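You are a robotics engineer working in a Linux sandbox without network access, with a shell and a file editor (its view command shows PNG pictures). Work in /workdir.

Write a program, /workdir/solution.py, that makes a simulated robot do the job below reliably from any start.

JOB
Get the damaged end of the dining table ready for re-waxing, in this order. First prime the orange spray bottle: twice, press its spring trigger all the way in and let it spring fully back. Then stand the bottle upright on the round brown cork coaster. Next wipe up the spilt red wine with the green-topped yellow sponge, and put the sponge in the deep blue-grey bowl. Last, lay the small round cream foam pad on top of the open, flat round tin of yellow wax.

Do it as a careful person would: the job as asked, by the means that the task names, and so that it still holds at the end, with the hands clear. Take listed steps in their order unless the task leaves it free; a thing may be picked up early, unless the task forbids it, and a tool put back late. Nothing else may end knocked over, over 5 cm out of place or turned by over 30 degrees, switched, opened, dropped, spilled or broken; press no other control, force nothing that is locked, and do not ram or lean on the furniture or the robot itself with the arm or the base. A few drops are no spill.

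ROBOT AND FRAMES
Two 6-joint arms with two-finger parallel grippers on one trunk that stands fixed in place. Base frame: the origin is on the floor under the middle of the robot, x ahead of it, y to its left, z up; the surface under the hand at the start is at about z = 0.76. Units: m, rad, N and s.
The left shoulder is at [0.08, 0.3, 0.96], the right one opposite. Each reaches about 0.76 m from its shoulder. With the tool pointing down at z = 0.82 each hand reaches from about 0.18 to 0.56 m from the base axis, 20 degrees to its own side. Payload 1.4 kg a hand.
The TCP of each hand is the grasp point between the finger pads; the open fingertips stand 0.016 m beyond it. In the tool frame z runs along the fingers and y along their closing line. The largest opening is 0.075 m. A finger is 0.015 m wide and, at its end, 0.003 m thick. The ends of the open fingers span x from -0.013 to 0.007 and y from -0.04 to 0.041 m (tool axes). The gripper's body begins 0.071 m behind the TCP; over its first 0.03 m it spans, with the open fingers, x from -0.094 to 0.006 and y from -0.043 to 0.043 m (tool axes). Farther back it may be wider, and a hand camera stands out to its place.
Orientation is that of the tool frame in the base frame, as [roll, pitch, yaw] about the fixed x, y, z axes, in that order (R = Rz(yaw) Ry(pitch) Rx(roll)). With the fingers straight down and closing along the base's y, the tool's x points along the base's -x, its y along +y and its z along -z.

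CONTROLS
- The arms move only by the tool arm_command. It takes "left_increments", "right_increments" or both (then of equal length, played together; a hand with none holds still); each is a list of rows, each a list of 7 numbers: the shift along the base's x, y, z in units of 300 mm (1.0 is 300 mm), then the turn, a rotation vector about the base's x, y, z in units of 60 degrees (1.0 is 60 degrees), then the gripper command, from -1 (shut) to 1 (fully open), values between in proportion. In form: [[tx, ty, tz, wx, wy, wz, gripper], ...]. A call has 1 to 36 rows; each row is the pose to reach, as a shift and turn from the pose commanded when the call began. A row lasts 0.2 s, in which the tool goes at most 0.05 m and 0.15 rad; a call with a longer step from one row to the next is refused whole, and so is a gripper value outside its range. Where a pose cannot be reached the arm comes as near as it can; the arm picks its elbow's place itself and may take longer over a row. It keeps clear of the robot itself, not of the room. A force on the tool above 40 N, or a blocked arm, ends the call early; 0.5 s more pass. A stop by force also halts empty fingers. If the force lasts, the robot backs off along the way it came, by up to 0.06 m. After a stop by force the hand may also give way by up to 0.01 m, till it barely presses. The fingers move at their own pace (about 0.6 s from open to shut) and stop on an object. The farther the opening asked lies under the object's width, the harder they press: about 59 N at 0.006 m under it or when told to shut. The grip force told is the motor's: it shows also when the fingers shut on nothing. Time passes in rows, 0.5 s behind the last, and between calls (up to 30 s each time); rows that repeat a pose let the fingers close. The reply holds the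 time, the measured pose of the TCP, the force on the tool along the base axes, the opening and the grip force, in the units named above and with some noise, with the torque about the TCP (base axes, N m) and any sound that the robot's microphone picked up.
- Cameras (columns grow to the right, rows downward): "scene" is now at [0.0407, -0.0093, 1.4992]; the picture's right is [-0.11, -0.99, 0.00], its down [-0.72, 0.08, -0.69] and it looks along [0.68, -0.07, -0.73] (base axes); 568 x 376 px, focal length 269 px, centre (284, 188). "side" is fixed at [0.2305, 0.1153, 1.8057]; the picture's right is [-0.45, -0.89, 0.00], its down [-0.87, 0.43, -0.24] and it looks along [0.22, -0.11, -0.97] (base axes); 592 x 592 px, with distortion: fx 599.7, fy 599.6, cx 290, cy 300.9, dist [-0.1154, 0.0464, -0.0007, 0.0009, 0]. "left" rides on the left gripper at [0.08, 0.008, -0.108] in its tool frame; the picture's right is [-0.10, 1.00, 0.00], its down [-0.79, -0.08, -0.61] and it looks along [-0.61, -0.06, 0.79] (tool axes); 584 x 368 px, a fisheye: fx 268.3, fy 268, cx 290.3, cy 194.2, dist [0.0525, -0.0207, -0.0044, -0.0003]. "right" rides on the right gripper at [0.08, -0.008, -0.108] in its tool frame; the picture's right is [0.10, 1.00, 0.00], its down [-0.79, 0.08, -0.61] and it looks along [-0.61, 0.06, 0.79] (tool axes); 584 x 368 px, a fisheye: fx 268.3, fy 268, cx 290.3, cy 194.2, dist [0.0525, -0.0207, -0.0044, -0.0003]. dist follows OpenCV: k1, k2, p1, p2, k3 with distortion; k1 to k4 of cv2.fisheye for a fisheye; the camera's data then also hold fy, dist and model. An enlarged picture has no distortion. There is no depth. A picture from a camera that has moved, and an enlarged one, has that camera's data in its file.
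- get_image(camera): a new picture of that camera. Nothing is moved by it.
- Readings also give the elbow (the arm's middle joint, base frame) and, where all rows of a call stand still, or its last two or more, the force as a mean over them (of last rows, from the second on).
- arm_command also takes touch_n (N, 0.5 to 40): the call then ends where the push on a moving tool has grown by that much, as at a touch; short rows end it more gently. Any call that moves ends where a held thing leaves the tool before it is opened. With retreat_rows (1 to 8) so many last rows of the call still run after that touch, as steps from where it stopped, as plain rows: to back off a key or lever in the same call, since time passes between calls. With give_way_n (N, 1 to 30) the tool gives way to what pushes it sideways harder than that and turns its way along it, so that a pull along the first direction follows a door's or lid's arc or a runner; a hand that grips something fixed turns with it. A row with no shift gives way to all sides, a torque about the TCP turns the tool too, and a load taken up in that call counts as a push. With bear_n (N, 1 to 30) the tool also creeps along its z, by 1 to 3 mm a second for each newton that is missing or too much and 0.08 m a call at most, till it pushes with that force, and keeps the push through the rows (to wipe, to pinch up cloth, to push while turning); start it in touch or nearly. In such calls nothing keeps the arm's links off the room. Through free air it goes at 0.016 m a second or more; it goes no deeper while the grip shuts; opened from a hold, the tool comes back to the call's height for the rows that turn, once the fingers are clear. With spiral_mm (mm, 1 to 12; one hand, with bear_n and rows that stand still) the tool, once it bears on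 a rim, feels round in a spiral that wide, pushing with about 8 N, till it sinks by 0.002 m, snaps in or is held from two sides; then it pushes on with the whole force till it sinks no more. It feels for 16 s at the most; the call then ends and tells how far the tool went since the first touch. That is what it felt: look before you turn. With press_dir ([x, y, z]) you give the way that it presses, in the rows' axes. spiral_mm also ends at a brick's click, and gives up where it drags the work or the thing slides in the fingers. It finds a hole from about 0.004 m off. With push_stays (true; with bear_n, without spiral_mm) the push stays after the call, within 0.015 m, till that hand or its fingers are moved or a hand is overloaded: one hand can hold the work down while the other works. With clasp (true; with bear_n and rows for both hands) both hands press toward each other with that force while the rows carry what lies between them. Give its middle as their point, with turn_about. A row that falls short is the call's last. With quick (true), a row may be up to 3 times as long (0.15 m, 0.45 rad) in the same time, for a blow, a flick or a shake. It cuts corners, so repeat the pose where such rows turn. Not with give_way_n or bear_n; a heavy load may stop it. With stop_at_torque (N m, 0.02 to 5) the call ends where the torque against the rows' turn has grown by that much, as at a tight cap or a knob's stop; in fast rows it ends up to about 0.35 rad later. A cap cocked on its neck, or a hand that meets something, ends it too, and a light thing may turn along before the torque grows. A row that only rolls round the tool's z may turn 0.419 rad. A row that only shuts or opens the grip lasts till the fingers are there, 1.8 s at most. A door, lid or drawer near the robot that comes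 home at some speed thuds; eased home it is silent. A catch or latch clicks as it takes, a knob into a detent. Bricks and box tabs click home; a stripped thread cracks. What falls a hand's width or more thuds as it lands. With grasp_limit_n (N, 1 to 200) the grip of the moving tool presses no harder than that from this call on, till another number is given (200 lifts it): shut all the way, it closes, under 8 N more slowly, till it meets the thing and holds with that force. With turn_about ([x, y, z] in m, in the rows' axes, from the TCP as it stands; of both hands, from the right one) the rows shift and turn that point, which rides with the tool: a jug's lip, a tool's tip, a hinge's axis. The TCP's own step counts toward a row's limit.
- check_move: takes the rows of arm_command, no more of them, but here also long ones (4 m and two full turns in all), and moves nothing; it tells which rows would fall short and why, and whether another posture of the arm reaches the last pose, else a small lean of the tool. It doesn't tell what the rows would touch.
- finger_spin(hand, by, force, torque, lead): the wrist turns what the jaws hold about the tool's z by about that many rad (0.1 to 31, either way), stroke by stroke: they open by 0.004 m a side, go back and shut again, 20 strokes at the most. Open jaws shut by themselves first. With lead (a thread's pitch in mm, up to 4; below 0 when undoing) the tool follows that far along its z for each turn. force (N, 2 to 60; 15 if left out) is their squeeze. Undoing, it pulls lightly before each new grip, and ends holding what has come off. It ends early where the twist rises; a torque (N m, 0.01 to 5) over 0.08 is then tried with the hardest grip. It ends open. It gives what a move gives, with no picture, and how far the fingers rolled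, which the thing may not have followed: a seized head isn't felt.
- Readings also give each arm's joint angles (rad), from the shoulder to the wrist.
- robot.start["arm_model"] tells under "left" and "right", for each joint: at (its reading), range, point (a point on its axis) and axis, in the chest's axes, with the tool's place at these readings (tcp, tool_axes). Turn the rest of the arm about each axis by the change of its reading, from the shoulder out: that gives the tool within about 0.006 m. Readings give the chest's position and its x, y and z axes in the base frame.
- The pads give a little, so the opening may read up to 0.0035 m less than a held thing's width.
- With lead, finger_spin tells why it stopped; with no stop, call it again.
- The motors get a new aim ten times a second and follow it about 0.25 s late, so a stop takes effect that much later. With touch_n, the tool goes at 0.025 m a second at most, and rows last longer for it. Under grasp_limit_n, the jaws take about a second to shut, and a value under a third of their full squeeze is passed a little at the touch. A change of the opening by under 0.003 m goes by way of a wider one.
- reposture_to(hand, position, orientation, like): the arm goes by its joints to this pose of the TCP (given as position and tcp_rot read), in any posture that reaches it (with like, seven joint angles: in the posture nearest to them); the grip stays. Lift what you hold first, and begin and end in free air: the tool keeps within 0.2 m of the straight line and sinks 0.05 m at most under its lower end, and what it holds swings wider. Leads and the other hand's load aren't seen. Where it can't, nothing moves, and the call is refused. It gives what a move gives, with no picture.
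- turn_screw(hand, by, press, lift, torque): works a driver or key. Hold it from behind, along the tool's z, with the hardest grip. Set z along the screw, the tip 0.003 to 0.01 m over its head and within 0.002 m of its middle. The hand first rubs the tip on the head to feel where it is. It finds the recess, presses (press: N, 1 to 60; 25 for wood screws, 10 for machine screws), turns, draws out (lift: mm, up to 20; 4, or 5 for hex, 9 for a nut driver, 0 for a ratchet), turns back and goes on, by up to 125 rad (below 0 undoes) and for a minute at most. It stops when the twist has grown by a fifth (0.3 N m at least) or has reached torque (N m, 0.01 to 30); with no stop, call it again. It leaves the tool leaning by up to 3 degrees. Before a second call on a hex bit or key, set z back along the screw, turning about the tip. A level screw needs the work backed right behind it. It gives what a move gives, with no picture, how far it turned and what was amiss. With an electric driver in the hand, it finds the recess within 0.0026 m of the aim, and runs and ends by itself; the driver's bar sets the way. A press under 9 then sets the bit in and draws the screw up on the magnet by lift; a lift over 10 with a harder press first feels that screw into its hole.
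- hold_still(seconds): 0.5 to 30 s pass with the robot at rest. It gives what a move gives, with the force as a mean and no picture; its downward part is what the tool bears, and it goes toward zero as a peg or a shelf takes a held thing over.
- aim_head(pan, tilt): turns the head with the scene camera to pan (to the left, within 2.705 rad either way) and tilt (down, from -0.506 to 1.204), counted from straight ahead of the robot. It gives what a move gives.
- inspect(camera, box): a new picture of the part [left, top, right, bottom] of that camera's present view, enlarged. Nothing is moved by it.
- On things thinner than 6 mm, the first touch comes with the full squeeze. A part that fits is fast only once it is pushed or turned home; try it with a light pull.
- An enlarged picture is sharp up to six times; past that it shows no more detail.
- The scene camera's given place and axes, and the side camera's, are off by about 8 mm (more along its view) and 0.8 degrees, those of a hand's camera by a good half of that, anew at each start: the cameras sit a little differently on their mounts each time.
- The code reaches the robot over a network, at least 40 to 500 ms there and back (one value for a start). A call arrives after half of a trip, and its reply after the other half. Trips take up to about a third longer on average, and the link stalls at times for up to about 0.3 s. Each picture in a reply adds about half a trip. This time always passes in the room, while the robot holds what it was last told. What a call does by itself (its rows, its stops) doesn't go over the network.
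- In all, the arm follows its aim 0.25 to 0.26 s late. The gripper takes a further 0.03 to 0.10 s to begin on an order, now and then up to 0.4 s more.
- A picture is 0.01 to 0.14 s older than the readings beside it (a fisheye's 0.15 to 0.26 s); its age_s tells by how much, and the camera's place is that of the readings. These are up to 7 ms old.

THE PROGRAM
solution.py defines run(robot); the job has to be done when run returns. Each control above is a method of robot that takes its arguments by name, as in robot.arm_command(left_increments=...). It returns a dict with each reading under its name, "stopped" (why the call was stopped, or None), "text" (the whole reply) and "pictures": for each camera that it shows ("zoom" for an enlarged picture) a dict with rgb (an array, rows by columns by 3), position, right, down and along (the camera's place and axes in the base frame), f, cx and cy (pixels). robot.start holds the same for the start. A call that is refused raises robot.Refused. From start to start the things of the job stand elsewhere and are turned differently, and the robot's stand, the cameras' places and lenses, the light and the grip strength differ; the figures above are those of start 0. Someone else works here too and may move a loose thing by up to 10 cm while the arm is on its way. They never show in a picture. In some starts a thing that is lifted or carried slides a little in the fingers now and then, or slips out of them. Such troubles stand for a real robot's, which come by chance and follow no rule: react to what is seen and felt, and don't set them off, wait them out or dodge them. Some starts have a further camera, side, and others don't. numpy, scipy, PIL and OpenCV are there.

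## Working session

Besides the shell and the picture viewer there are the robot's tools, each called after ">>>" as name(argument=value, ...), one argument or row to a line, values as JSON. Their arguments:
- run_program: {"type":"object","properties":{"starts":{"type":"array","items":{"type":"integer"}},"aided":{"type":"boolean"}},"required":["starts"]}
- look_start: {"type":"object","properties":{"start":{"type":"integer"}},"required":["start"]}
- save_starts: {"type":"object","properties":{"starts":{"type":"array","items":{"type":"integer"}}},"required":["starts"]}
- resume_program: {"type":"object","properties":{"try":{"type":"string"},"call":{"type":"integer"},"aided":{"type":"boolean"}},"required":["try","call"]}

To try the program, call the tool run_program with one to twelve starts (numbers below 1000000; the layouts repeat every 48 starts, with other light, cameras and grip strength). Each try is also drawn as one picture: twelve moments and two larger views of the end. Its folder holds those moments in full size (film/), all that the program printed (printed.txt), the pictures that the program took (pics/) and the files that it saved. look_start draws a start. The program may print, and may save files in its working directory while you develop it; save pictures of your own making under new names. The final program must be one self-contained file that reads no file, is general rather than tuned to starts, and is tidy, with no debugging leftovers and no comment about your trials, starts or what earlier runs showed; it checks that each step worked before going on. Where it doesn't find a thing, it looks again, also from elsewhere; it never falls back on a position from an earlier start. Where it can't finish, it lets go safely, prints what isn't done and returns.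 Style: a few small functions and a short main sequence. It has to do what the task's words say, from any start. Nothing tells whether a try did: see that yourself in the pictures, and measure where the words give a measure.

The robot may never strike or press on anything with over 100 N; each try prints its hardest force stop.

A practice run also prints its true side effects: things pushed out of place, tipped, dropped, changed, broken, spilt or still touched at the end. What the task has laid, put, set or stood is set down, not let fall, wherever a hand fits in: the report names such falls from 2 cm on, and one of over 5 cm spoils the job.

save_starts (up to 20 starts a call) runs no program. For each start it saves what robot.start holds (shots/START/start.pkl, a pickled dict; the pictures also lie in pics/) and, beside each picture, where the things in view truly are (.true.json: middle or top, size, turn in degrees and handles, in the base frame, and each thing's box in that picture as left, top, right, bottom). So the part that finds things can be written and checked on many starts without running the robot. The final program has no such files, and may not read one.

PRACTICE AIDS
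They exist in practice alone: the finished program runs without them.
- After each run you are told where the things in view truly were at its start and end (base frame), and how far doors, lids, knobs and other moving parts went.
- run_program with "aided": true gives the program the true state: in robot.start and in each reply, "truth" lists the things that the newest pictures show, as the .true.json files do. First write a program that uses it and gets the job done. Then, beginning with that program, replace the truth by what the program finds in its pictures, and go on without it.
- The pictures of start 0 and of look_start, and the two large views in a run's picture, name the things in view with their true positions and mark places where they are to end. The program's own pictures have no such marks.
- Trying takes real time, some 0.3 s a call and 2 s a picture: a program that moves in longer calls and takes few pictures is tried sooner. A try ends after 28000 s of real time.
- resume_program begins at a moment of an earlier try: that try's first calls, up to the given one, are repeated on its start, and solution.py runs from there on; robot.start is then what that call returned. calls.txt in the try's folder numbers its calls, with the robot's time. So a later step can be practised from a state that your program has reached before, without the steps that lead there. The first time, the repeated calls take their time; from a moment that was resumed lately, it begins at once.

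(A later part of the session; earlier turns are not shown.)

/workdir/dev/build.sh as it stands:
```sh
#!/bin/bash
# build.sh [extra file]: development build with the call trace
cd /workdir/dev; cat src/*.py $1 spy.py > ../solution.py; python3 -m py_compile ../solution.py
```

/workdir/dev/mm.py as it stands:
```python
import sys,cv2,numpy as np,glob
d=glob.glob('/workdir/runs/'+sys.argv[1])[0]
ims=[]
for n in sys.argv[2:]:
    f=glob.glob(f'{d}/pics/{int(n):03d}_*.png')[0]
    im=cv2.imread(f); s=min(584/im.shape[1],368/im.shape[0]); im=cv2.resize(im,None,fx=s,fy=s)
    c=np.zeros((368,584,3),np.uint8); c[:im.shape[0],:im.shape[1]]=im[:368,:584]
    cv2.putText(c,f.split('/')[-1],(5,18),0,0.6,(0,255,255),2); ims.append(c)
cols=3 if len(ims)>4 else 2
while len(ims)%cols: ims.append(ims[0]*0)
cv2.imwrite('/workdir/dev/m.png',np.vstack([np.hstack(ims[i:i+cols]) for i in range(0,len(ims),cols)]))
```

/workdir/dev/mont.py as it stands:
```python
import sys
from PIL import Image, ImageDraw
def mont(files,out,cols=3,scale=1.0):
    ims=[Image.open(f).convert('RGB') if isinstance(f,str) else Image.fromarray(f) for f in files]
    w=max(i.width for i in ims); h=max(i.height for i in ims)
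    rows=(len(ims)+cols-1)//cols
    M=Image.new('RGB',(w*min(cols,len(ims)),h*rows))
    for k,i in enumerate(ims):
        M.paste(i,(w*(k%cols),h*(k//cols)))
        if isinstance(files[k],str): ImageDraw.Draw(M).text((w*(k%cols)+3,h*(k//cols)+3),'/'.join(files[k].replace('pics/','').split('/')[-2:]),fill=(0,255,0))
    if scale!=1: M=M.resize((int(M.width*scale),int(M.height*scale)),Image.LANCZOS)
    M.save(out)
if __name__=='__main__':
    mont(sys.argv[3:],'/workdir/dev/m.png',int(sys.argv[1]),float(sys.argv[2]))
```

View /workdir/runs/033_start272/film.png

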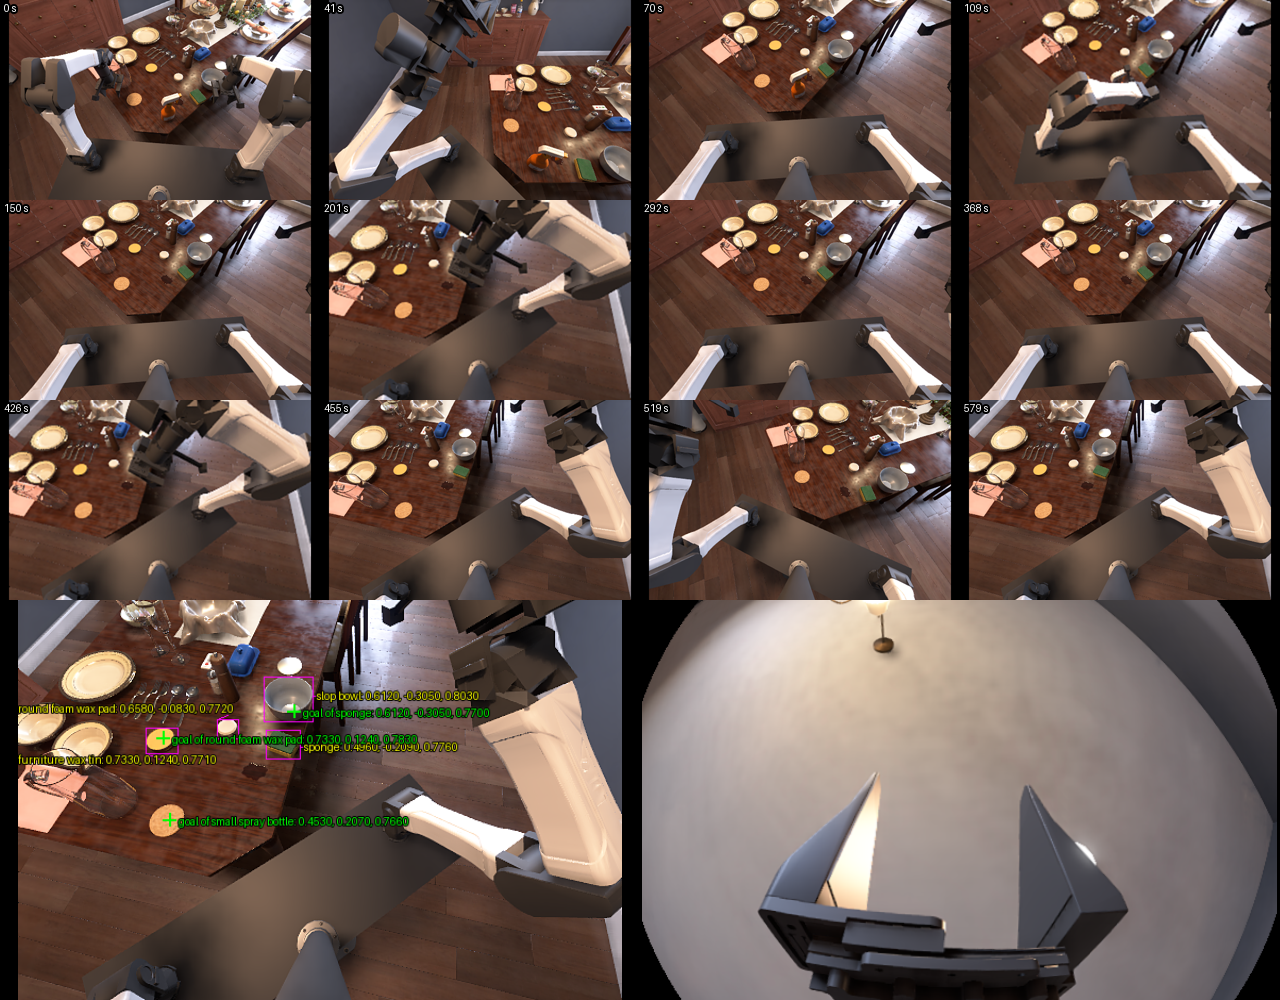

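View /workdir/runs/033_start273/film.png

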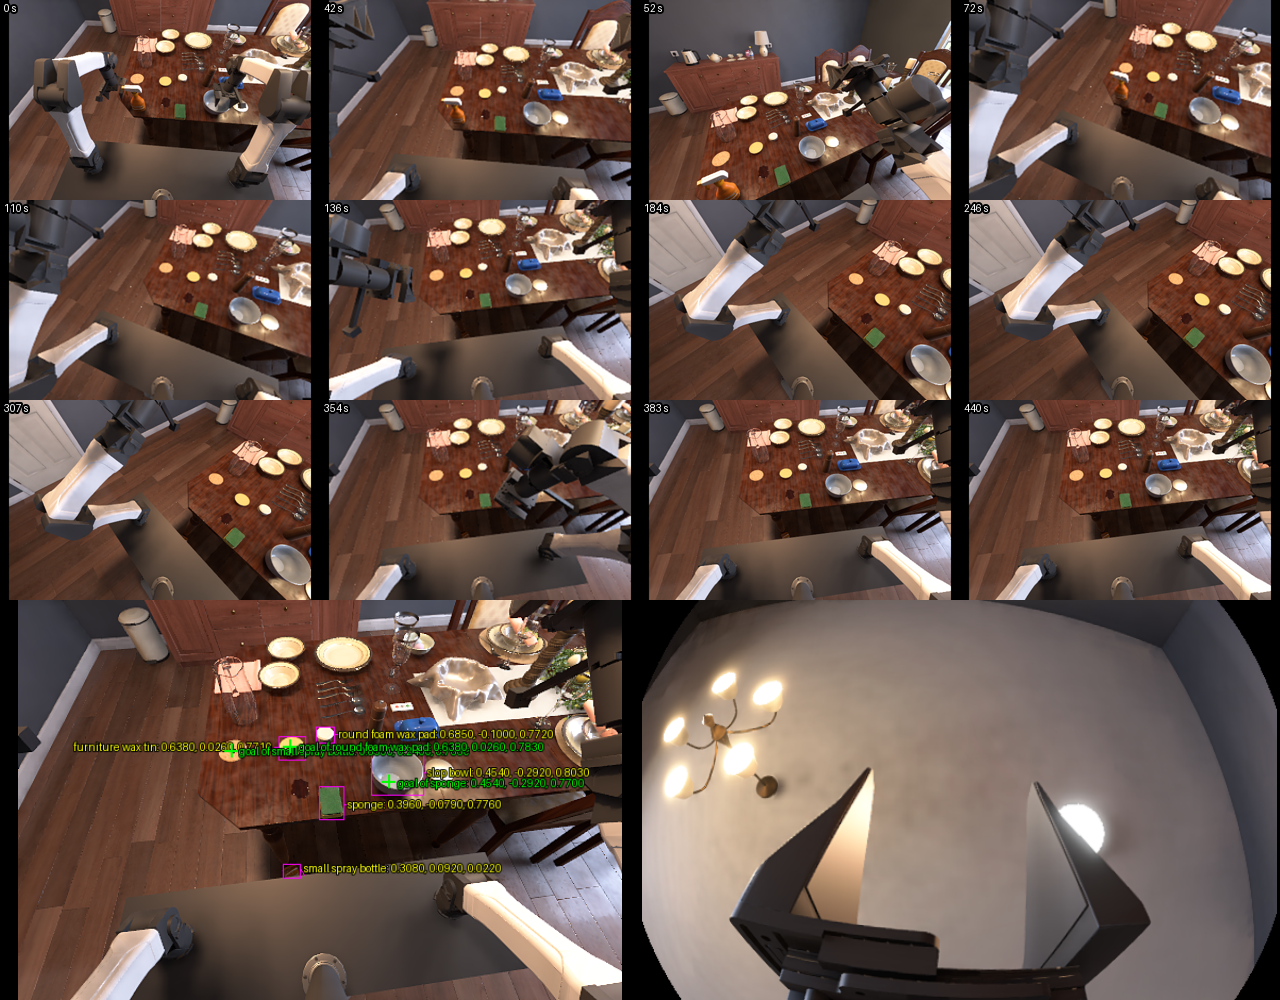

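```bash
cd /workdir/dev; python3 mm.py 033_start272 44 50 53 63 69 73 79 86 93 101 109; cp m.png m0.png; python3 mm.py 033_start273 47 52 53 65; sed -n 40,62p ../runs/033_start273/calls.txt
```

```text
40 82.6 s arm_command
41 85.0 s arm_command
42 86.2 s aim_head
43 86.5 s get_image
44 86.9 s inspect
45 88.3 s inspect
46 92.8 s arm_command
47 94.0 s arm_command
48 96.3 s arm_command
49 104.6 s arm_command
50 107.8 s arm_command
51 108.7 s arm_command
52 110.1 s aim_head
53 110.4 s get_image
54 110.8 s inspect
55 113.5 s aim_head
56 113.8 s get_image
57 114.2 s inspect
58 115.7 s inspect
59 117.2 s inspect
60 118.7 s inspect
61 122.0 s aim_head
62 122.2 s get_image
```

View /workdir/dev/m0.png

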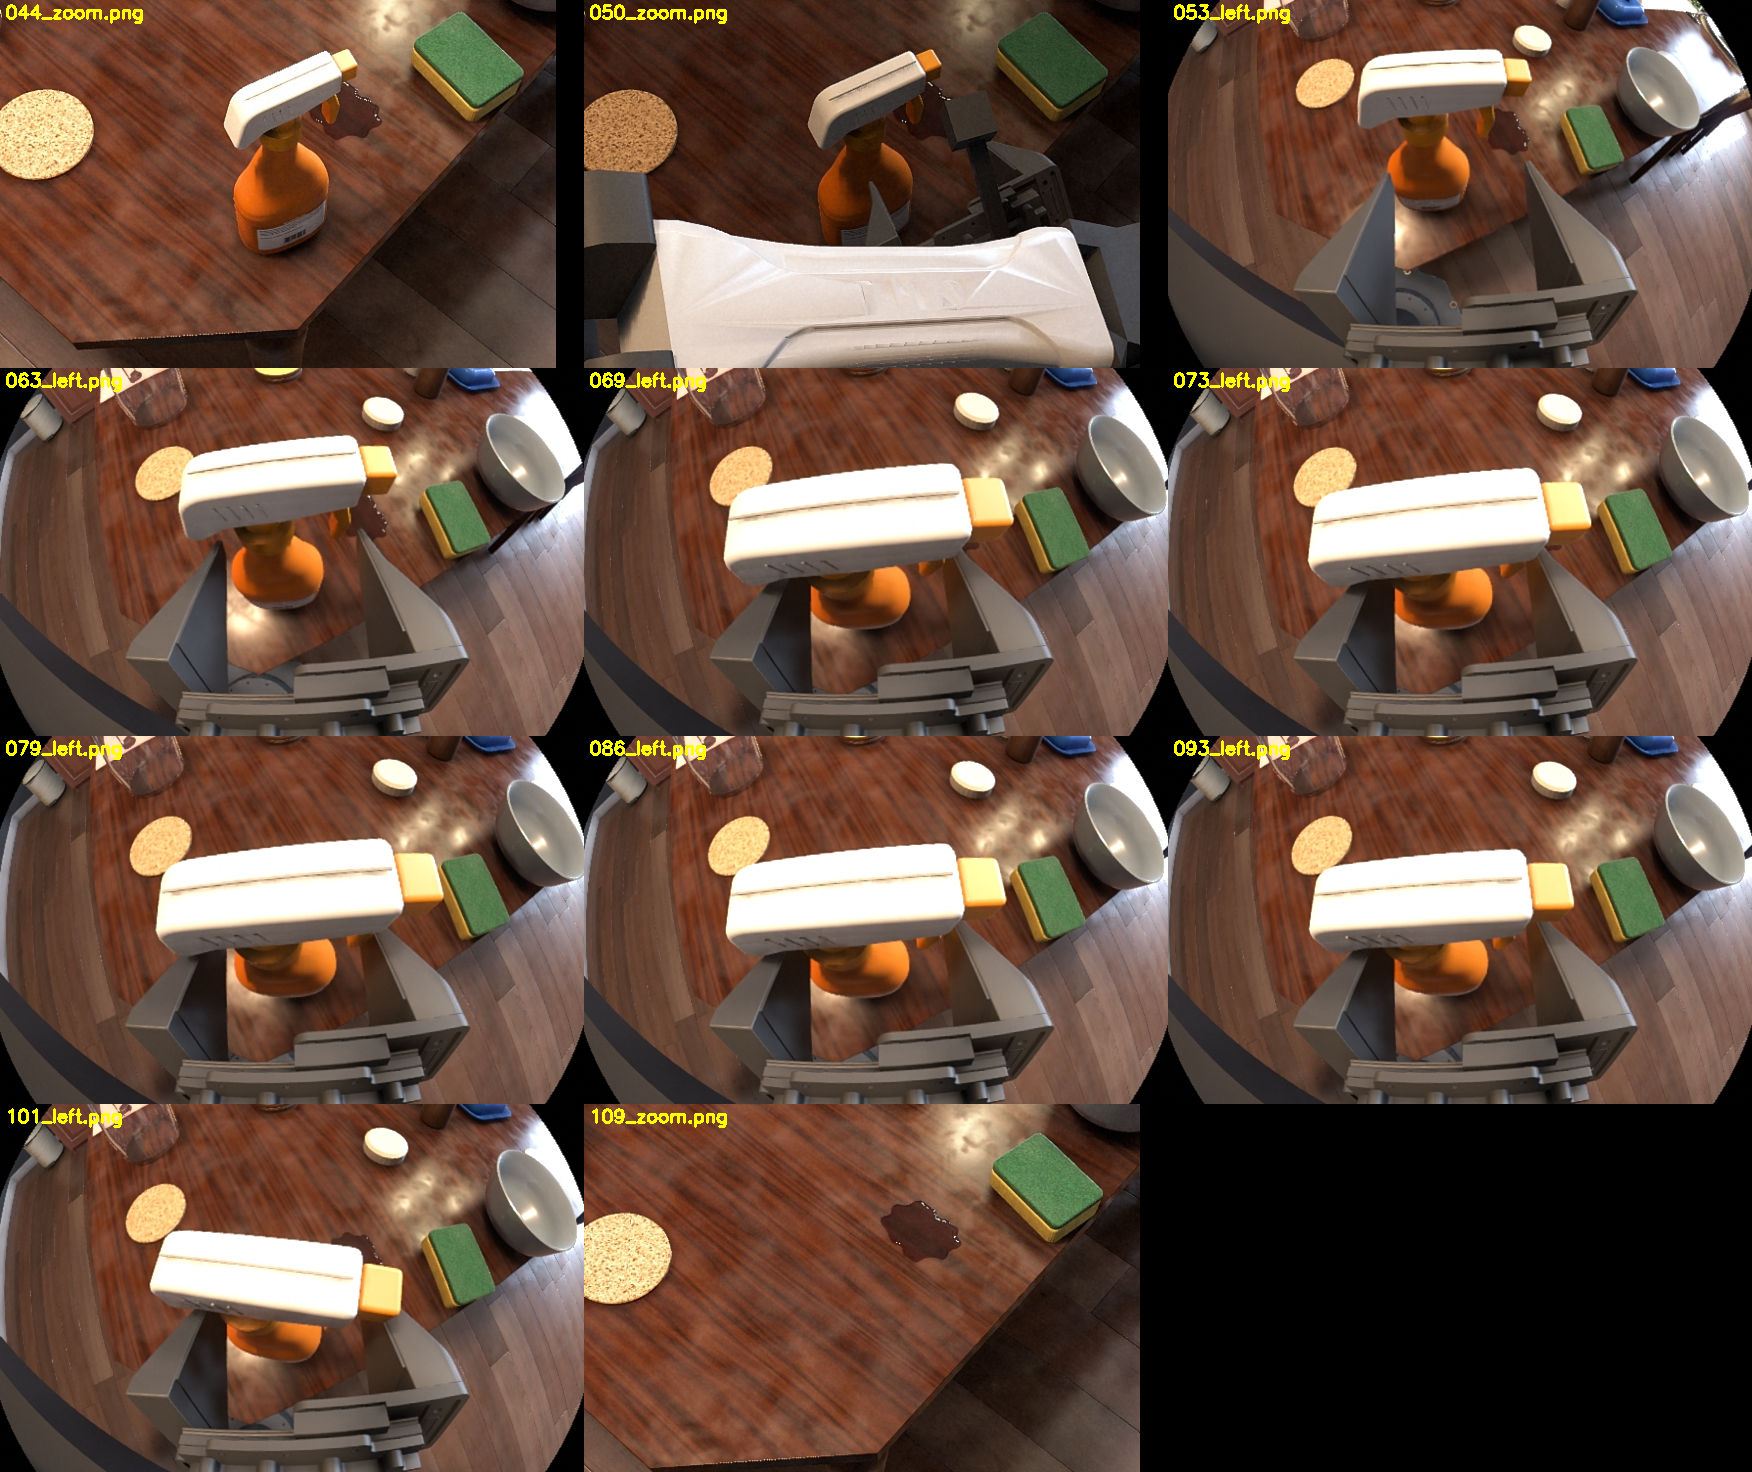

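View /workdir/dev/m.png

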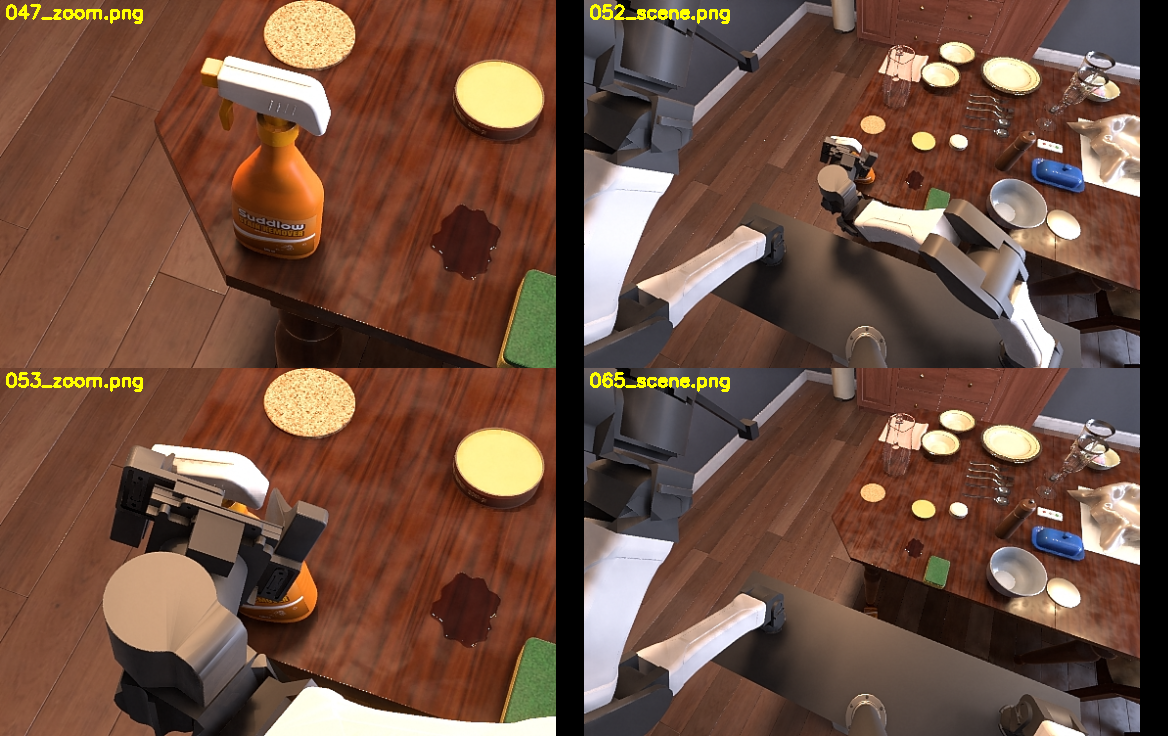

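```bash
cd /workdir/dev; ./build.sh; grep -n "dbg(\|keep(\"\|peek(" src/*.py | cut -c1-220; cat final.py; cat ed.py; cat pic.py; cat aims.py; cat ev.sh
```

```text
src/g_scene.py:83:        dbg("fingers", arm.side, (inverse(arm.tool) @ seen)[:3, 3], match)
src/g_scene.py:106:    keep("relief", scene.clutter)
src/g_scene.py:107:    keep("table", scene.table)
src/g_scene.py:108:    keep("mounts", [scene.mount] + [arm.mount for arm in scene.arms])
src/g_scene.py:123:    dbg("search", name, point, place[:3, 3], match, share, speckled(view, carry(place, [0, 0, height]), radius))
src/g_scene.py:158:        dbg("spill", point, len(wine), score)
src/g_scene.py:159:        keep("spill", (point, view.pose, view.open))
src/g_scene.py:173:        dbg("anchor", other, carry(seen, centre) - carry(place, centre), match, share)
src/g_scene.py:204:    dbg("moved", name, trial.places[name][:3, 3] - before)
src/g_scene.py:217:    dbg("track", name, carry(seen, point) - carry(place, point), np.degrees(between(place, seen)[1]).round(), match, share)
src/g_scene.py:218:    keep("track", (name, arm.side, place, seen, view.open))
src/h_plan.py:77:    dbg("travel", best, costs[best], cuts[best], clearance(tree, arm, ways[best]).min())
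src/i_handle.py:16:    dbg("direct", direct.min(1))
src/i_handle.py:23:        dbg("relay", total.min(), places[total.argmin()][:3, 3])
src/i_handle.py:33:    dbg("grip", name, arm.side, k, joints(arm.base, place @ grip))
src/i_handle.py:72:    peek(scene, arm)
src/i_handle.py:86:    dbg("bring", costs.min(), joints(arm.base, tool), arm.bias[:3, 3])
src/i_handle.py:105:    peek(scene, arm)
src/j_steps.py:28:        dbg("straddle", off)
src/j_steps.py:40:    dbg("press", arm.gap, pressed)
src/j_steps.py:41:    peek(scene, arm)
src/j_steps.py:65:    dbg("at home", name, off)
src/j_steps.py:116:    dbg("scrub", middle, half, way.min(0), way.max(0))
src/j_steps.py:118:    peek(scene, arm)
src/j_steps.py:127:    dbg("wine left", len(wine), hidden.mean())
src/j_steps.py:163:            dbg("TROUBLE", trouble)
import glob,re,ast,builtins
s=''.join(open(f).read() for f in sorted(glob.glob('/workdir/dev/src/*.py')))
s=re.sub(r'^ *(dbg|keep|peek)\(.*\n','',s,flags=re.M)
s=s.replace('seen, match, share = fit(view, SHAPES[name], guesses','seen, match, _ = fit(view, SHAPES[name], guesses')
s=re.sub(r'\n{4,}','\n\n\n',s).rstrip()+'\n'
t=ast.parse(s)
names=[n.id for n in ast.walk(t) if isinstance(n,ast.Name) and isinstance(n.ctx,ast.Load)]+[n.attr for n in ast.walk(t) if isinstance(n,ast.Attribute) and isinstance(n.ctx,ast.Load)]
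for n in ast.walk(t):
    if isinstance(n,(ast.FunctionDef,ast.ClassDef)):
        if n.name not in names and n.name not in('run','__init__'): print('unused def',n.name)
    if isinstance(n,ast.FunctionDef):
        ld={x.id for x in ast.walk(n) if isinstance(x,ast.Name) and isinstance(x.ctx,ast.Load)}
        st={x.id for x in ast.walk(n) if isinstance(x,ast.Name) and isinstance(x.ctx,ast.Store)}|{a.arg for a in n.args.args}
        if st-ld-{'_','self'}: print('unused in',n.name,st-ld-{'_'})
for n in t.body:
    if isinstance(n,ast.Assign):
        for x in ast.walk(n.targets[0]):
            if isinstance(x,ast.Name) and x.id not in names: print('unused const',x.id)
open('/workdir/solution.py','w').write(s); print(len(s.split('\n')),'lines; longest',max(map(len,s.split('\n'))))
import glob
def sub(a,b,n=1):
    hits=[f for f in glob.glob('/workdir/dev/src/*.py') if a in open(f).read()]
    assert len(hits)==1,(len(hits),a)
    s=open(hits[0]).read(); assert n==0 or s.count(a)==n,(s.count(a),a)
    open(hits[0],'w').write(s.replace(a,b))
def func(name,new):
    """replace a top-level def or a method"""
    import re
    hits=[(f,m) for f in glob.glob('/workdir/dev/src/*.py') for m in re.finditer(r'^( *)def %s\('%name,open(f).read(),re.M)]
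    assert len(hits)==1,(len(hits),name)
    f,m=hits[0]; s=open(f).read(); ind=len(m.group(1))
    e=re.search(r'\n+(?=^ {0,%d}\S)|\n*\Z'%ind,s[m.end():],re.M)
    open(f,'w').write(s[:m.start()]+new.strip('\n')+s[m.end()+e.start():] if new else s[:m.start()]+s[m.end()+e.end():])
import sys,pickle,glob
sys.path.insert(0,'/workdir/dev')
from mont import mont
import cv2,numpy as np
# pic.py cols scale run:n,n,n run:n,n
ims=[]
for a in sys.argv[3:]:
    run,ns=a.split(':'); L=pickle.load(open(sorted(glob.glob(f'/workdir/runs/{run}/log.pkl'))[-1],'rb'))
    for n in ns.split(','):
        r=[r for t,r in L if isinstance(r,dict) and r.get('pictures') and r.get('n',0)>=int(n)]
        r=r[0] if r else [r for t,r in L if isinstance(r,dict) and r.get('pictures')][-1]
        im=list(r['pictures'].values())[0]['rgb'].copy(); cv2.putText(im,'%s:%d'%(run,r.get('n',0)),(3,14),0,0.5,(0,255,0)); ims.append(im)
mont(ims,'/workdir/dev/m.png',int(sys.argv[1]),float(sys.argv[2]))
from lib import *
def walk(L):
    aim={s:tool_of(L[0][1],s) for s in('left','right')}
    for t,r in L:
        if t=='arm_command':
            s='left' if 'left_increments' in r['kw'] else 'right'; row=np.array(r['kw'][s+'_increments'][-1]); A=aim[s]
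            B=pose(A[:3,3]+row[:3]*0.3,Rotation.from_rotvec(row[3:6]*np.pi/3).as_matrix()@A[:3,:3]); T=tool_of(r,s)
            aim[s]=T if r['stopped'] else B
            yield r,s,np.array([.06,.3 if s=='left' else -.3,.96]),aim[s],T
if __name__=='__main__':
    a,b=map(int,sys.argv[2:4])
    for r,s,base,A,T in walk(log(sys.argv[1])):
        if a<=r['n']<=b: print(r['n'],r['stack'][-3:-1],joints(base,A)[0].round(2),'lag',(joints(base,T)-joints(base,A))[0].round(3),(r['stopped'] or '')[:20])
#!/bin/bash
# ev.sh run [from to]: events only, with call numbers
awk -v a=${2:-0} -v b=${3:-9999} '/^[0-9]/{n=$1; w=$3; if(/!!/&&!/out of reach/&&n>=a&&n<=b){x=$0; sub(/.*!!/,"!!",x); print n,w,x}; next} n>=a&&n<=b{ if($1=="T"){ if($2!=last||n>lastn+3){print n,w,$0}; last=$2; lastn=n} else print n,$0}' /workdir/runs/$1/trace.txt | grep -v "# search\|# travel\|# fingers\|T trig" | sed 's/array//g; s/(([^)]*), ([^)]*))//; s/  */ /g; s/\[ /[/g; s/ \]/]/g; s/\b0\././g' | cut -c1-130
```

>>> run_program(
  starts=[268,272,273],
  aided=true,
)

```text
start 268: the program ran to its end; ended at 368 s after 249 calls; force stops 0; side effects: sponge was dropped, not set down; picture: runs/034_start268/film.png
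truly, at the start (base frame, m): small spray bottle trigger middle [0.514, 0.278, 0.94], turned to -0.0 degrees (shut 0.0, open 20.0); small spray bottle middle [0.517, 0.247, 0.872], turned -84.0 degrees; coaster top [0.634, 0.303, 0.766], turned -75.0 degrees; sponge middle [0.481, -0.027, 0.776]; slop bowl middle [0.457, -0.183, 0.803], turned -12.0 degrees; round foam wax pad middle [0.649, 0.015, 0.772]; furniture wax tin middle [0.664, 0.152, 0.771], turned -138.0 degrees; wax tin lid middle [0.48, -0.37, 0.764], turned 180.0 degrees; pepper mill middle [0.645, -0.17, 0.85], turned -180.0 degrees; butter dish lid middle [0.665, -0.35, 0.796], turned -90.0 degrees; butter dish middle [0.665, -0.35, 0.768], turned -90.0 degrees; salt shaker middle [0.705, -0.19, 0.804], turned -180.0 degrees; remote off button middle [0.8, -0.308, 0.77], slid to -0.0 (shut 0.0, open 0.002); remote dim button middle [0.8, -0.331, 0.77], slid to -0.0 (shut 0.0, open 0.002); candle remote middle [0.8, -0.33, 0.764], turned -180.0 degrees; remote on button middle [0.8, -0.353, 0.77], slid to -0.0 (shut 0.0, open 0.002)
truly, at the end (base frame, m): small spray bottle trigger middle [0.606, 0.321, 0.946], turned to -0.0 degrees (shut 0.0, open 20.0); small spray bottle middle [0.633, 0.306, 0.878], turned -29.0 degrees; coaster top [0.634, 0.303, 0.766], turned -75.0 degrees; sponge middle [0.445, -0.187, 0.801]; slop bowl middle [0.457, -0.183, 0.803], turned -11.0 degrees; round foam wax pad middle [0.67, 0.153, 0.792]; furniture wax tin middle [0.664, 0.152, 0.771], turned -138.0 degrees
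truly, parts that move: small spray bottle trigger turns from 0 (shut) to 20 (open) degrees: -0 at the start, -0 to 20 on the way, -0 at the end; remote off button slides from 0 (shut) to 2 (open) mm: -0 at the start, -0 to -0 on the way, -0 at the end; remote dim button slides from 0 (shut) to 2 (open) mm: -0 at the start, -0 to -0 on the way, -0 at the end; remote on button slides from 0 (shut) to 2 (open) mm: -0 at the start, -0 to -0 on the way, -0 at the end
The job is done.

start 272: the program ran to its end; ended at 504 s after 328 calls; force stops 0; side effects: none; picture: runs/034_start272/film.png
truly, at the start (base frame, m): small spray bottle trigger middle [0.359, -0.055, 0.94], turned to -0.0 degrees (shut 0.0, open 20.0); small spray bottle middle [0.348, -0.027, 0.872], turned 113.0 degrees; coaster top [0.453, 0.207, 0.766], turned -100.0 degrees; sponge middle [0.496, -0.209, 0.776]; slop bowl middle [0.612, -0.305, 0.803], turned 39.0 degrees; round foam wax pad middle [0.658, -0.083, 0.772]; furniture wax tin middle [0.733, 0.124, 0.771], turned -34.0 degrees; coaster middle [0.453, 0.207, 0.763], turned -100.0 degrees; water jug middle [0.601, 0.332, 0.865], turned 65.0 degrees; pepper mill middle [0.788, -0.159, 0.85], turned -135.0 degrees; folded napkin middle [0.747, 0.513, 0.762], its own corners [[0.747, 0.655, 0.761], [0.742, 0.651, 0.762], [0.749, 0.646, 0.763], [0.752, 0.647, 0.764]], 26% lying open; wax tin lid middle [0.813, -0.417, 0.764], turned -135.0 degrees; soup bowl middle [0.827, 0.332, 0.783], turned -95.0 degrees
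truly, at the end (base frame, m): small spray bottle trigger middle [0.465, 0.169, 0.946], turned to -0.0 degrees (shut 0.0, open 20.0); small spray bottle middle [0.457, 0.199, 0.878], turned 106.0 degrees; coaster top [0.453, 0.207, 0.766], turned -100.0 degrees; sponge middle [0.614, -0.308, 0.796]; slop bowl middle [0.612, -0.305, 0.803], turned 39.0 degrees; round foam wax pad middle [0.726, 0.126, 0.792]; furniture wax tin middle [0.732, 0.124, 0.771], turned -35.0 degrees
truly, parts that move: small spray bottle trigger turns from 0 (shut) to 20 (open) degrees: -0 at the start, -0 to 20 on the way, -0 at the end; remote off button slides from 0 (shut) to 2 (open) mm: -0 at the start, -0 to -0 on the way, -0 at the end; remote dim button slides from 0 (shut) to 2 (open) mm: -0 at the start, -0 to -0 on the way, -0 at the end
Trying to stand the bottle on the coaster: the bottle did not come to rest in the middle of the coaster
The job is done.

start 273: the program ran to its end; ended at 440 s after 223 calls; force stops 0; side effects: spray tipped; spray on the floor; sponge was laid on the spill, not wiped over it; picture: runs/034_start273/film.png
truly, at the start (base frame, m): small spray bottle trigger middle [0.406, 0.22, 0.94], turned to -0.0 degrees (shut 0.0, open 20.0); small spray bottle middle [0.409, 0.189, 0.872], turned -84.0 degrees; coaster top [0.659, 0.24, 0.766], turned -162.0 degrees; sponge middle [0.396, -0.079, 0.776]; slop bowl middle [0.454, -0.292, 0.803], turned 151.0 degrees; round foam wax pad middle [0.685, -0.1, 0.772]; furniture wax tin middle [0.638, 0.026, 0.771], turned -149.0 degrees; wax tin lid middle [0.48, -0.47, 0.764], turned 180.0 degrees; pepper mill middle [0.645, -0.27, 0.85], turned -180.0 degrees; coaster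 middle [0.659, 0.24, 0.763], turned -162.0 degrees; butter dish lid middle [0.665, -0.45, 0.796], turned -90.0 degrees; salt shaker middle [0.705, -0.29, 0.804], turned -180.0 degrees; butter dish middle [0.665, -0.45, 0.768], turned -90.0 degrees; soup spoon middle [0.79, -0.19, 0.769], turned -88.0 degrees; remote off button middle [0.8, -0.408, 0.77], slid to -0.0 (shut 0.0, open 0.002); remote dim button middle [0.8, -0.431, 0.77], slid to -0.0 (shut 0.0, open 0.002)
truly, at the end (base frame, m): small spray bottle trigger middle [0.337, 0.277, 0.018], turned to -0.0 degrees (shut 0.0, open 20.0); small spray bottle middle [0.411, 0.28, 0.023], turned -64.0 degrees; coaster top [0.659, 0.24, 0.766], turned -162.0 degrees; sponge middle [0.396, -0.079, 0.776]; slop bowl middle [0.454, -0.292, 0.803], turned 151.0 degrees; round foam wax pad middle [0.685, -0.1, 0.772]; furniture wax tin middle [0.638, 0.026, 0.771], turned -149.0 degrees
truly, parts that move: small spray bottle trigger turns from 0 (shut) to 20 (open) degrees: -0 at the start, -0 to -0 on the way, -0 at the end; remote off button slides from 0 (shut) to 2 (open) mm: -0 at the start, -0 to -0 on the way, -0 at the end; remote dim button slides from 0 (shut) to 2 (open) mm: -0 at the start, -0 to -0 on the way, -0 at the end
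Trying to prime the bottle: stopped in row 10 (right hand): the arm was blocked (hand on something outside); the commanded pose is now the measured one
Trying to prime the bottle: the bottle was not found
Trying to prime the bottle: the bottle was not found
Trying to prime the bottle: the bottle was not found
Trying to prime the bottle: the bottle was not found
Trying to prime the bottle: the bottle was not found
Not done: prime the bottle; stand the bottle on the coaster; find the spill; wipe up the wine; put the sponge in the bowl; lay the pad on the tin; leave the bottle standing on the coaster
```

```bash
cd /workdir/dev; sed -n '/^37 /,/^53 /p' ../runs/034_start273/trace.txt | cut -c1-260; python3 aims.py 034_start273 39 52; echo; ./ev.sh 034_start268 38 90; echo; ./ev.sh 034_start272 38 100; cat lib.py
```

```text
37 71.3 find><genexpr>>look_toward aim_head pan=0.38 tilt=1.07
38  <genexpr>>look_toward>view get_image camera=scene
39  examine>close_up>view inspect camera=scene box=[238.56 118.36 334.26 218.87]
   # search bottle [0.41 0.18 0.84] [0.41 0.18 0.76] 0.855 1.0 True
   # direct [  inf 1.303]
   # grip bottle right 10 [[ 1.192  0.922  1.494 -0.664  1.066  0.219]]
   # travel 6 9.709 0.0 0.015
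40 81.8 prime_bottle>reach_for>travel R n36 d[  84.7  421.  -275. ] p[0.395 0.119 1.128] F[-2.2 -7.5 -2.9] gap 0.0750/0.0 
41 84.2 prime_bottle>reach_for>travel R n8 d[ -55.7   67.1 -217.1] p[0.341 0.212 0.995] F[-0.7 -0.4 10. ] gap 0.0750/0.3 
      T bot [0.393, 0.213, 0.875] -85.0 15
42 85.4 reach_for>displacement>look_toward aim_head pan=0.38 tilt=1.06
      T bot [0.392, 0.214, 0.875] -85.0 15
43  displacement>look_toward>view get_image camera=scene
44  examine>close_up>view inspect camera=scene box=[238.53 118.3  334.22 218.8 ]
   # search bottle [0.41 0.18 0.84] [0.382 0.21  0.76 ] 0.481 0.215 False
45  examine>close_up>view inspect camera=scene box=[237.2  129.39 335.79 232.3 ]
   # search bottle [0.37  0.164 0.84 ] [0.379 0.223 0.76 ] 0.691 0.189 False
   # moved bottle [0. 0. 0.]
46 91.8 close_in>settle>line R n10 d[ 19.1 -21.8 -85.9] p[0.347 0.253 0.982] F[-0.7 -6.3  1.1] gap 0.0750/0.0  !! stopped in row 10 (right hand): the arm was blocked (hand on something outside); the commanded pose is now the measured one ['stopped in row 10 (r
      T bot [0.386, 0.242, 0.871] -87.0 29
   # TROUBLE stopped in row 10 (right hand): the arm was blocked (hand on something outside); the commanded pose is now the measured one
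47 93.0 let_go>withdraw>jaws R n2 d[0. 0. 0.] p[0.345 0.257 0.99 ] F[-2.  -1.8  0.3] gap 0.0750/0.1 grasp_limit_n=200
      T bot [0.384, 0.244, 0.87] -88.0 31
48 95.3 let_go>withdraw>line R n7 d[-2.4  4.1 53.2] p[0.345 0.258 1.016] F[ 0.1 -0.6 -1.6] gap 0.0750/0.0  !!  ['heard: thud']
      T bot [0.347, 0.249, 0.121] -94.0 158
   # travel 24 3.736 -0.012 0.027
49 103.6 withdraw>park>travel R n36 d[  39.3 -493.4  386.2] p[ 0.384 -0.237  1.419] F[1.1 1.8 3. ] gap 0.0750/0.0  !!  ['heard: thud']
      T bot [0.411, 0.28, 0.023] -64.0 95
50 106.7 withdraw>park>travel R n12 d[-73.4 -63.4 -18.7] p[ 0.311 -0.3    1.401] F[0.9 1.6 1.9] gap 0.0750/0.2 
51 107.7 let_go>withdraw>park R n1 d[-0.  0.  0.] p[ 0.311 -0.3    1.401] F[0.7 1.4 2.1] gap 0.0750/0.0 
52 109.0 find><genexpr>>look_toward aim_head pan=0.38 tilt=1.06
53  <genexpr>>look_toward>view get_image camera=scene
40 ['prime_bottle', 'reach_for'] [ 1.18  0.39  1.67 -0.67  1.19  0.28] lag [-0.001 -0.008  0.005  0.008  0.     0.004] 
41 ['prime_bottle', 'reach_for'] [ 1.32  0.81  1.67 -0.67  1.19  0.28] lag [ 0.006 -0.082 -0.044 -0.168 -0.015  0.047] 
46 ['close_in', 'settle'] [ 1.32  0.86  1.49 -0.92  1.05  0.29] lag [0. 0. 0. 0. 0. 0.] stopped in row 10 (r
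47 ['let_go', 'withdraw'] [ 1.32  0.86  1.49 -0.92  1.05  0.29] lag [ 0.005 -0.001 -0.015 -0.01   0.001  0.01 ] 
48 ['let_go', 'withdraw'] [ 1.32  0.78  1.43 -0.8   1.05  0.3 ] lag [ 0.002  0.023 -0.011  0.056  0.009  0.002] 
49 ['withdraw', 'park'] [ 0.34 -0.49  1.79 -0.36  0.32  0.09] lag [ 0.025 -0.001 -0.001  0.008  0.042 -0.037] 
50 ['withdraw', 'park'] [-0.   -0.8   1.95 -0.2  -0.    0.  ] lag [ 0.056 -0.003  0.002  0.005  0.07  -0.058] 
51 ['let_go', 'withdraw'] [-0.   -0.8   1.95 -0.2  -0.    0.  ] lag [ 0.056 -0.003  0.003  0.005  0.072 -0.058] 

39 # direct [.904 inf]
39 # grip bottle left 10 [[-.22 .425 2.544 -1.306 -.337 .03]]
43 # moved bottle [.001 . -.]
46 # track bottle [-.014 -.003 .02] [-2. -4. -4.] .71 .571
49 # track bottle [.006 .001 .003] [1. -2. 3.] .772 .636
52 # track bottle [-.003 -.001 .002] [1. -3. -.] .718 .373
52 # straddle [-.001 .003 .003]
57 straddle>settle>line T bot [.518, .247, .872] -84.0 0
60 # track bottle [-.001 -.002 -.002] [. -4. 1.] .738 .395
60 # straddle [-.002 .001 -.002]
62 straddle>settle>line T bot [.519, .247, .873] -83.0 1
65 # track bottle [. -.003 -.005] [-. -4. .] .746 .407
65 # straddle [-.003 . -.005]
67 prime_bottle>press>jaws !! ['heard: click']
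67 prime_bottle>press>jaws T bot [.518, .25, .873] -78.0 1
68 # press .053 True
70 prime_bottle>press>jaws T bot [.518, .246, .873] -74.0 0
72 # track bottle [-.006 .002 -.011] [-1. -2. -2.] .724 .328
72 # straddle [.002 .006 -.01]
78 # track bottle [-.002 .001 -.006] [-1. 1. 1.] .692 .338
78 # straddle [.001 .003 -.006]
79 prime_bottle>press>jaws !! ['heard: click']
79 prime_bottle>press>jaws T bot [.516, .249, .873] -71.0 1
80 # press .053 True
82 prime_bottle>press>jaws T bot [.518, .247, .872] -73.0 0
84 # track bottle [-.005 -. -.007] [-. -1. 1.] .721 .332
84 # straddle [. .006 -.006]
88 # track bottle [-.008 -. -.004] [-1. -2. -1.] .74 .332
88 # straddle [. .008 -.003]

39 # direct [.206 inf]
39 # grip bottle left 5 [[-1.221 .676 1.566 .892 -.909 1.505]]
44 # moved bottle [.001 -.001 -.]
47 # track bottle [.017 .012 -.008] [4. -. -1.] .782 .964
53 # track bottle [-.001 -.002 -.001] [-. 2. 1.] .818 .934
58 # track bottle [-.002 -.002 -.002] [-. 3. -1.] .748 .782
58 # straddle [.001 -.003 -.002]
63 # track bottle [-.003 -.001 -.005] [-1. 3. -1.] .761 .763
63 # straddle [. -.003 -.005]
64 prime_bottle>press>jaws !! ['heard: click']
64 prime_bottle>press>jaws T bot [.35, -.032, .872] 112.0 0
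65 # press .052 True
67 prime_bottle>press>jaws T bot [.349, -.032, .872] 112.0 0
69 # track bottle [-.003 -.008 -.005] [-1. 3. -.] .667 .766
69 # straddle [.006 -.006 -.004]
72 # track bottle [-.006 -.004 -.002] [1. 3. .] .633 .747
72 # straddle [.002 -.007 -.002]
73 straddle>settle>line T bot [.35, -.032, .872] 112.0 0
77 # track bottle [-.006 -.004 -.002] [3. 2. -.] .612 .794
77 # straddle [.001 -.007 -.002]
78 straddle>settle>line T bot [.35, -.032, .872] 110.0 0
82 prime_bottle>press>jaws !! ['heard: click']
82 prime_bottle>press>jaws T bot [.354, -.04, .873] 108.0 2
83 # press .054 True
85 prime_bottle>press>jaws T bot [.35, -.036, .873] 103.0 1
87 # track bottle [-.006 -.006 -.004] [3. 1. -8.] .632 .782
87 # straddle [.004 -.007 -.003]
95 # track bottle [-.007 -.003 -.002] [3. 2. -7.] .459 .776
95 # straddle [.001 -.008 -.002]
96 achieve>prime_bottle>line T bot [.348, -.035, .872] 102.0 0
import glob, pickle, sys
for f in sorted(glob.glob('/workdir/dev/src/*.py')): exec(compile(open(f).read(),f,'exec'))
from mont import mont
np.set_printoptions(precision=3,suppress=True,linewidth=180)
def log(run): return pickle.load(open(glob.glob(f'/workdir/runs/{run}/log.pkl')[0],'rb'))
def truths(L):
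    T={}
    for _,r in L:
        for t in (r.get('truth',[]) if isinstance(r,dict) else []):
            if 'top' in t and t['name']=='coaster': t['centre']=t['top']
            if 'centre' in t: T.setdefault(t['name'],t)
    return T
def draw(view,parts,T,im=None,col=(0,255,0),k=1):
    im=cv2.resize(view.rgb,None,fx=k,fy=k,interpolation=cv2.INTER_CUBIC) if im is None else im
    p,n,c=outline(view,parts,T); s=(view.pixels(carry(T,p))+0.5)*k-0.5
    for a in np.round(s).astype(int):
        if 0<=a[1]<im.shape[0] and 0<=a[0]<im.shape[1]: im[a[1],a[0]]=col
    return im
def tool_of(st,side): return pose(st[side+'_position'],Rotation.from_euler('xyz',st[side+'_tcp_rot']).as_matrix())
def show(A,B):
    m,s=between(A,B); return '%s mm %s deg'%(np.round(m*1000,1),np.round(np.degrees(s),1))
NAMES={'bottle':'small spray bottle','sponge':'sponge','bowl':'slop bowl','pad':'round foam wax pad','tin':'furniture wax tin','coaster':'coaster'}
def true_pose(t):
    c=t['centre']
    if 'bottle' in t['name']: return shift(c[0],c[1],t['foot_top_z'][0])@turn('z',np.radians(t['yaw']+180))@shift(x=-0.0085)
    return shift(c[0],c[1],TABLE)
def pics(L,cam): return [r['pictures'][cam] for t,r in L if t!='start' and isinstance(r,dict) and cam in r.get('pictures',{})]
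def dbg(*a): pass
def keep(*a): pass
```

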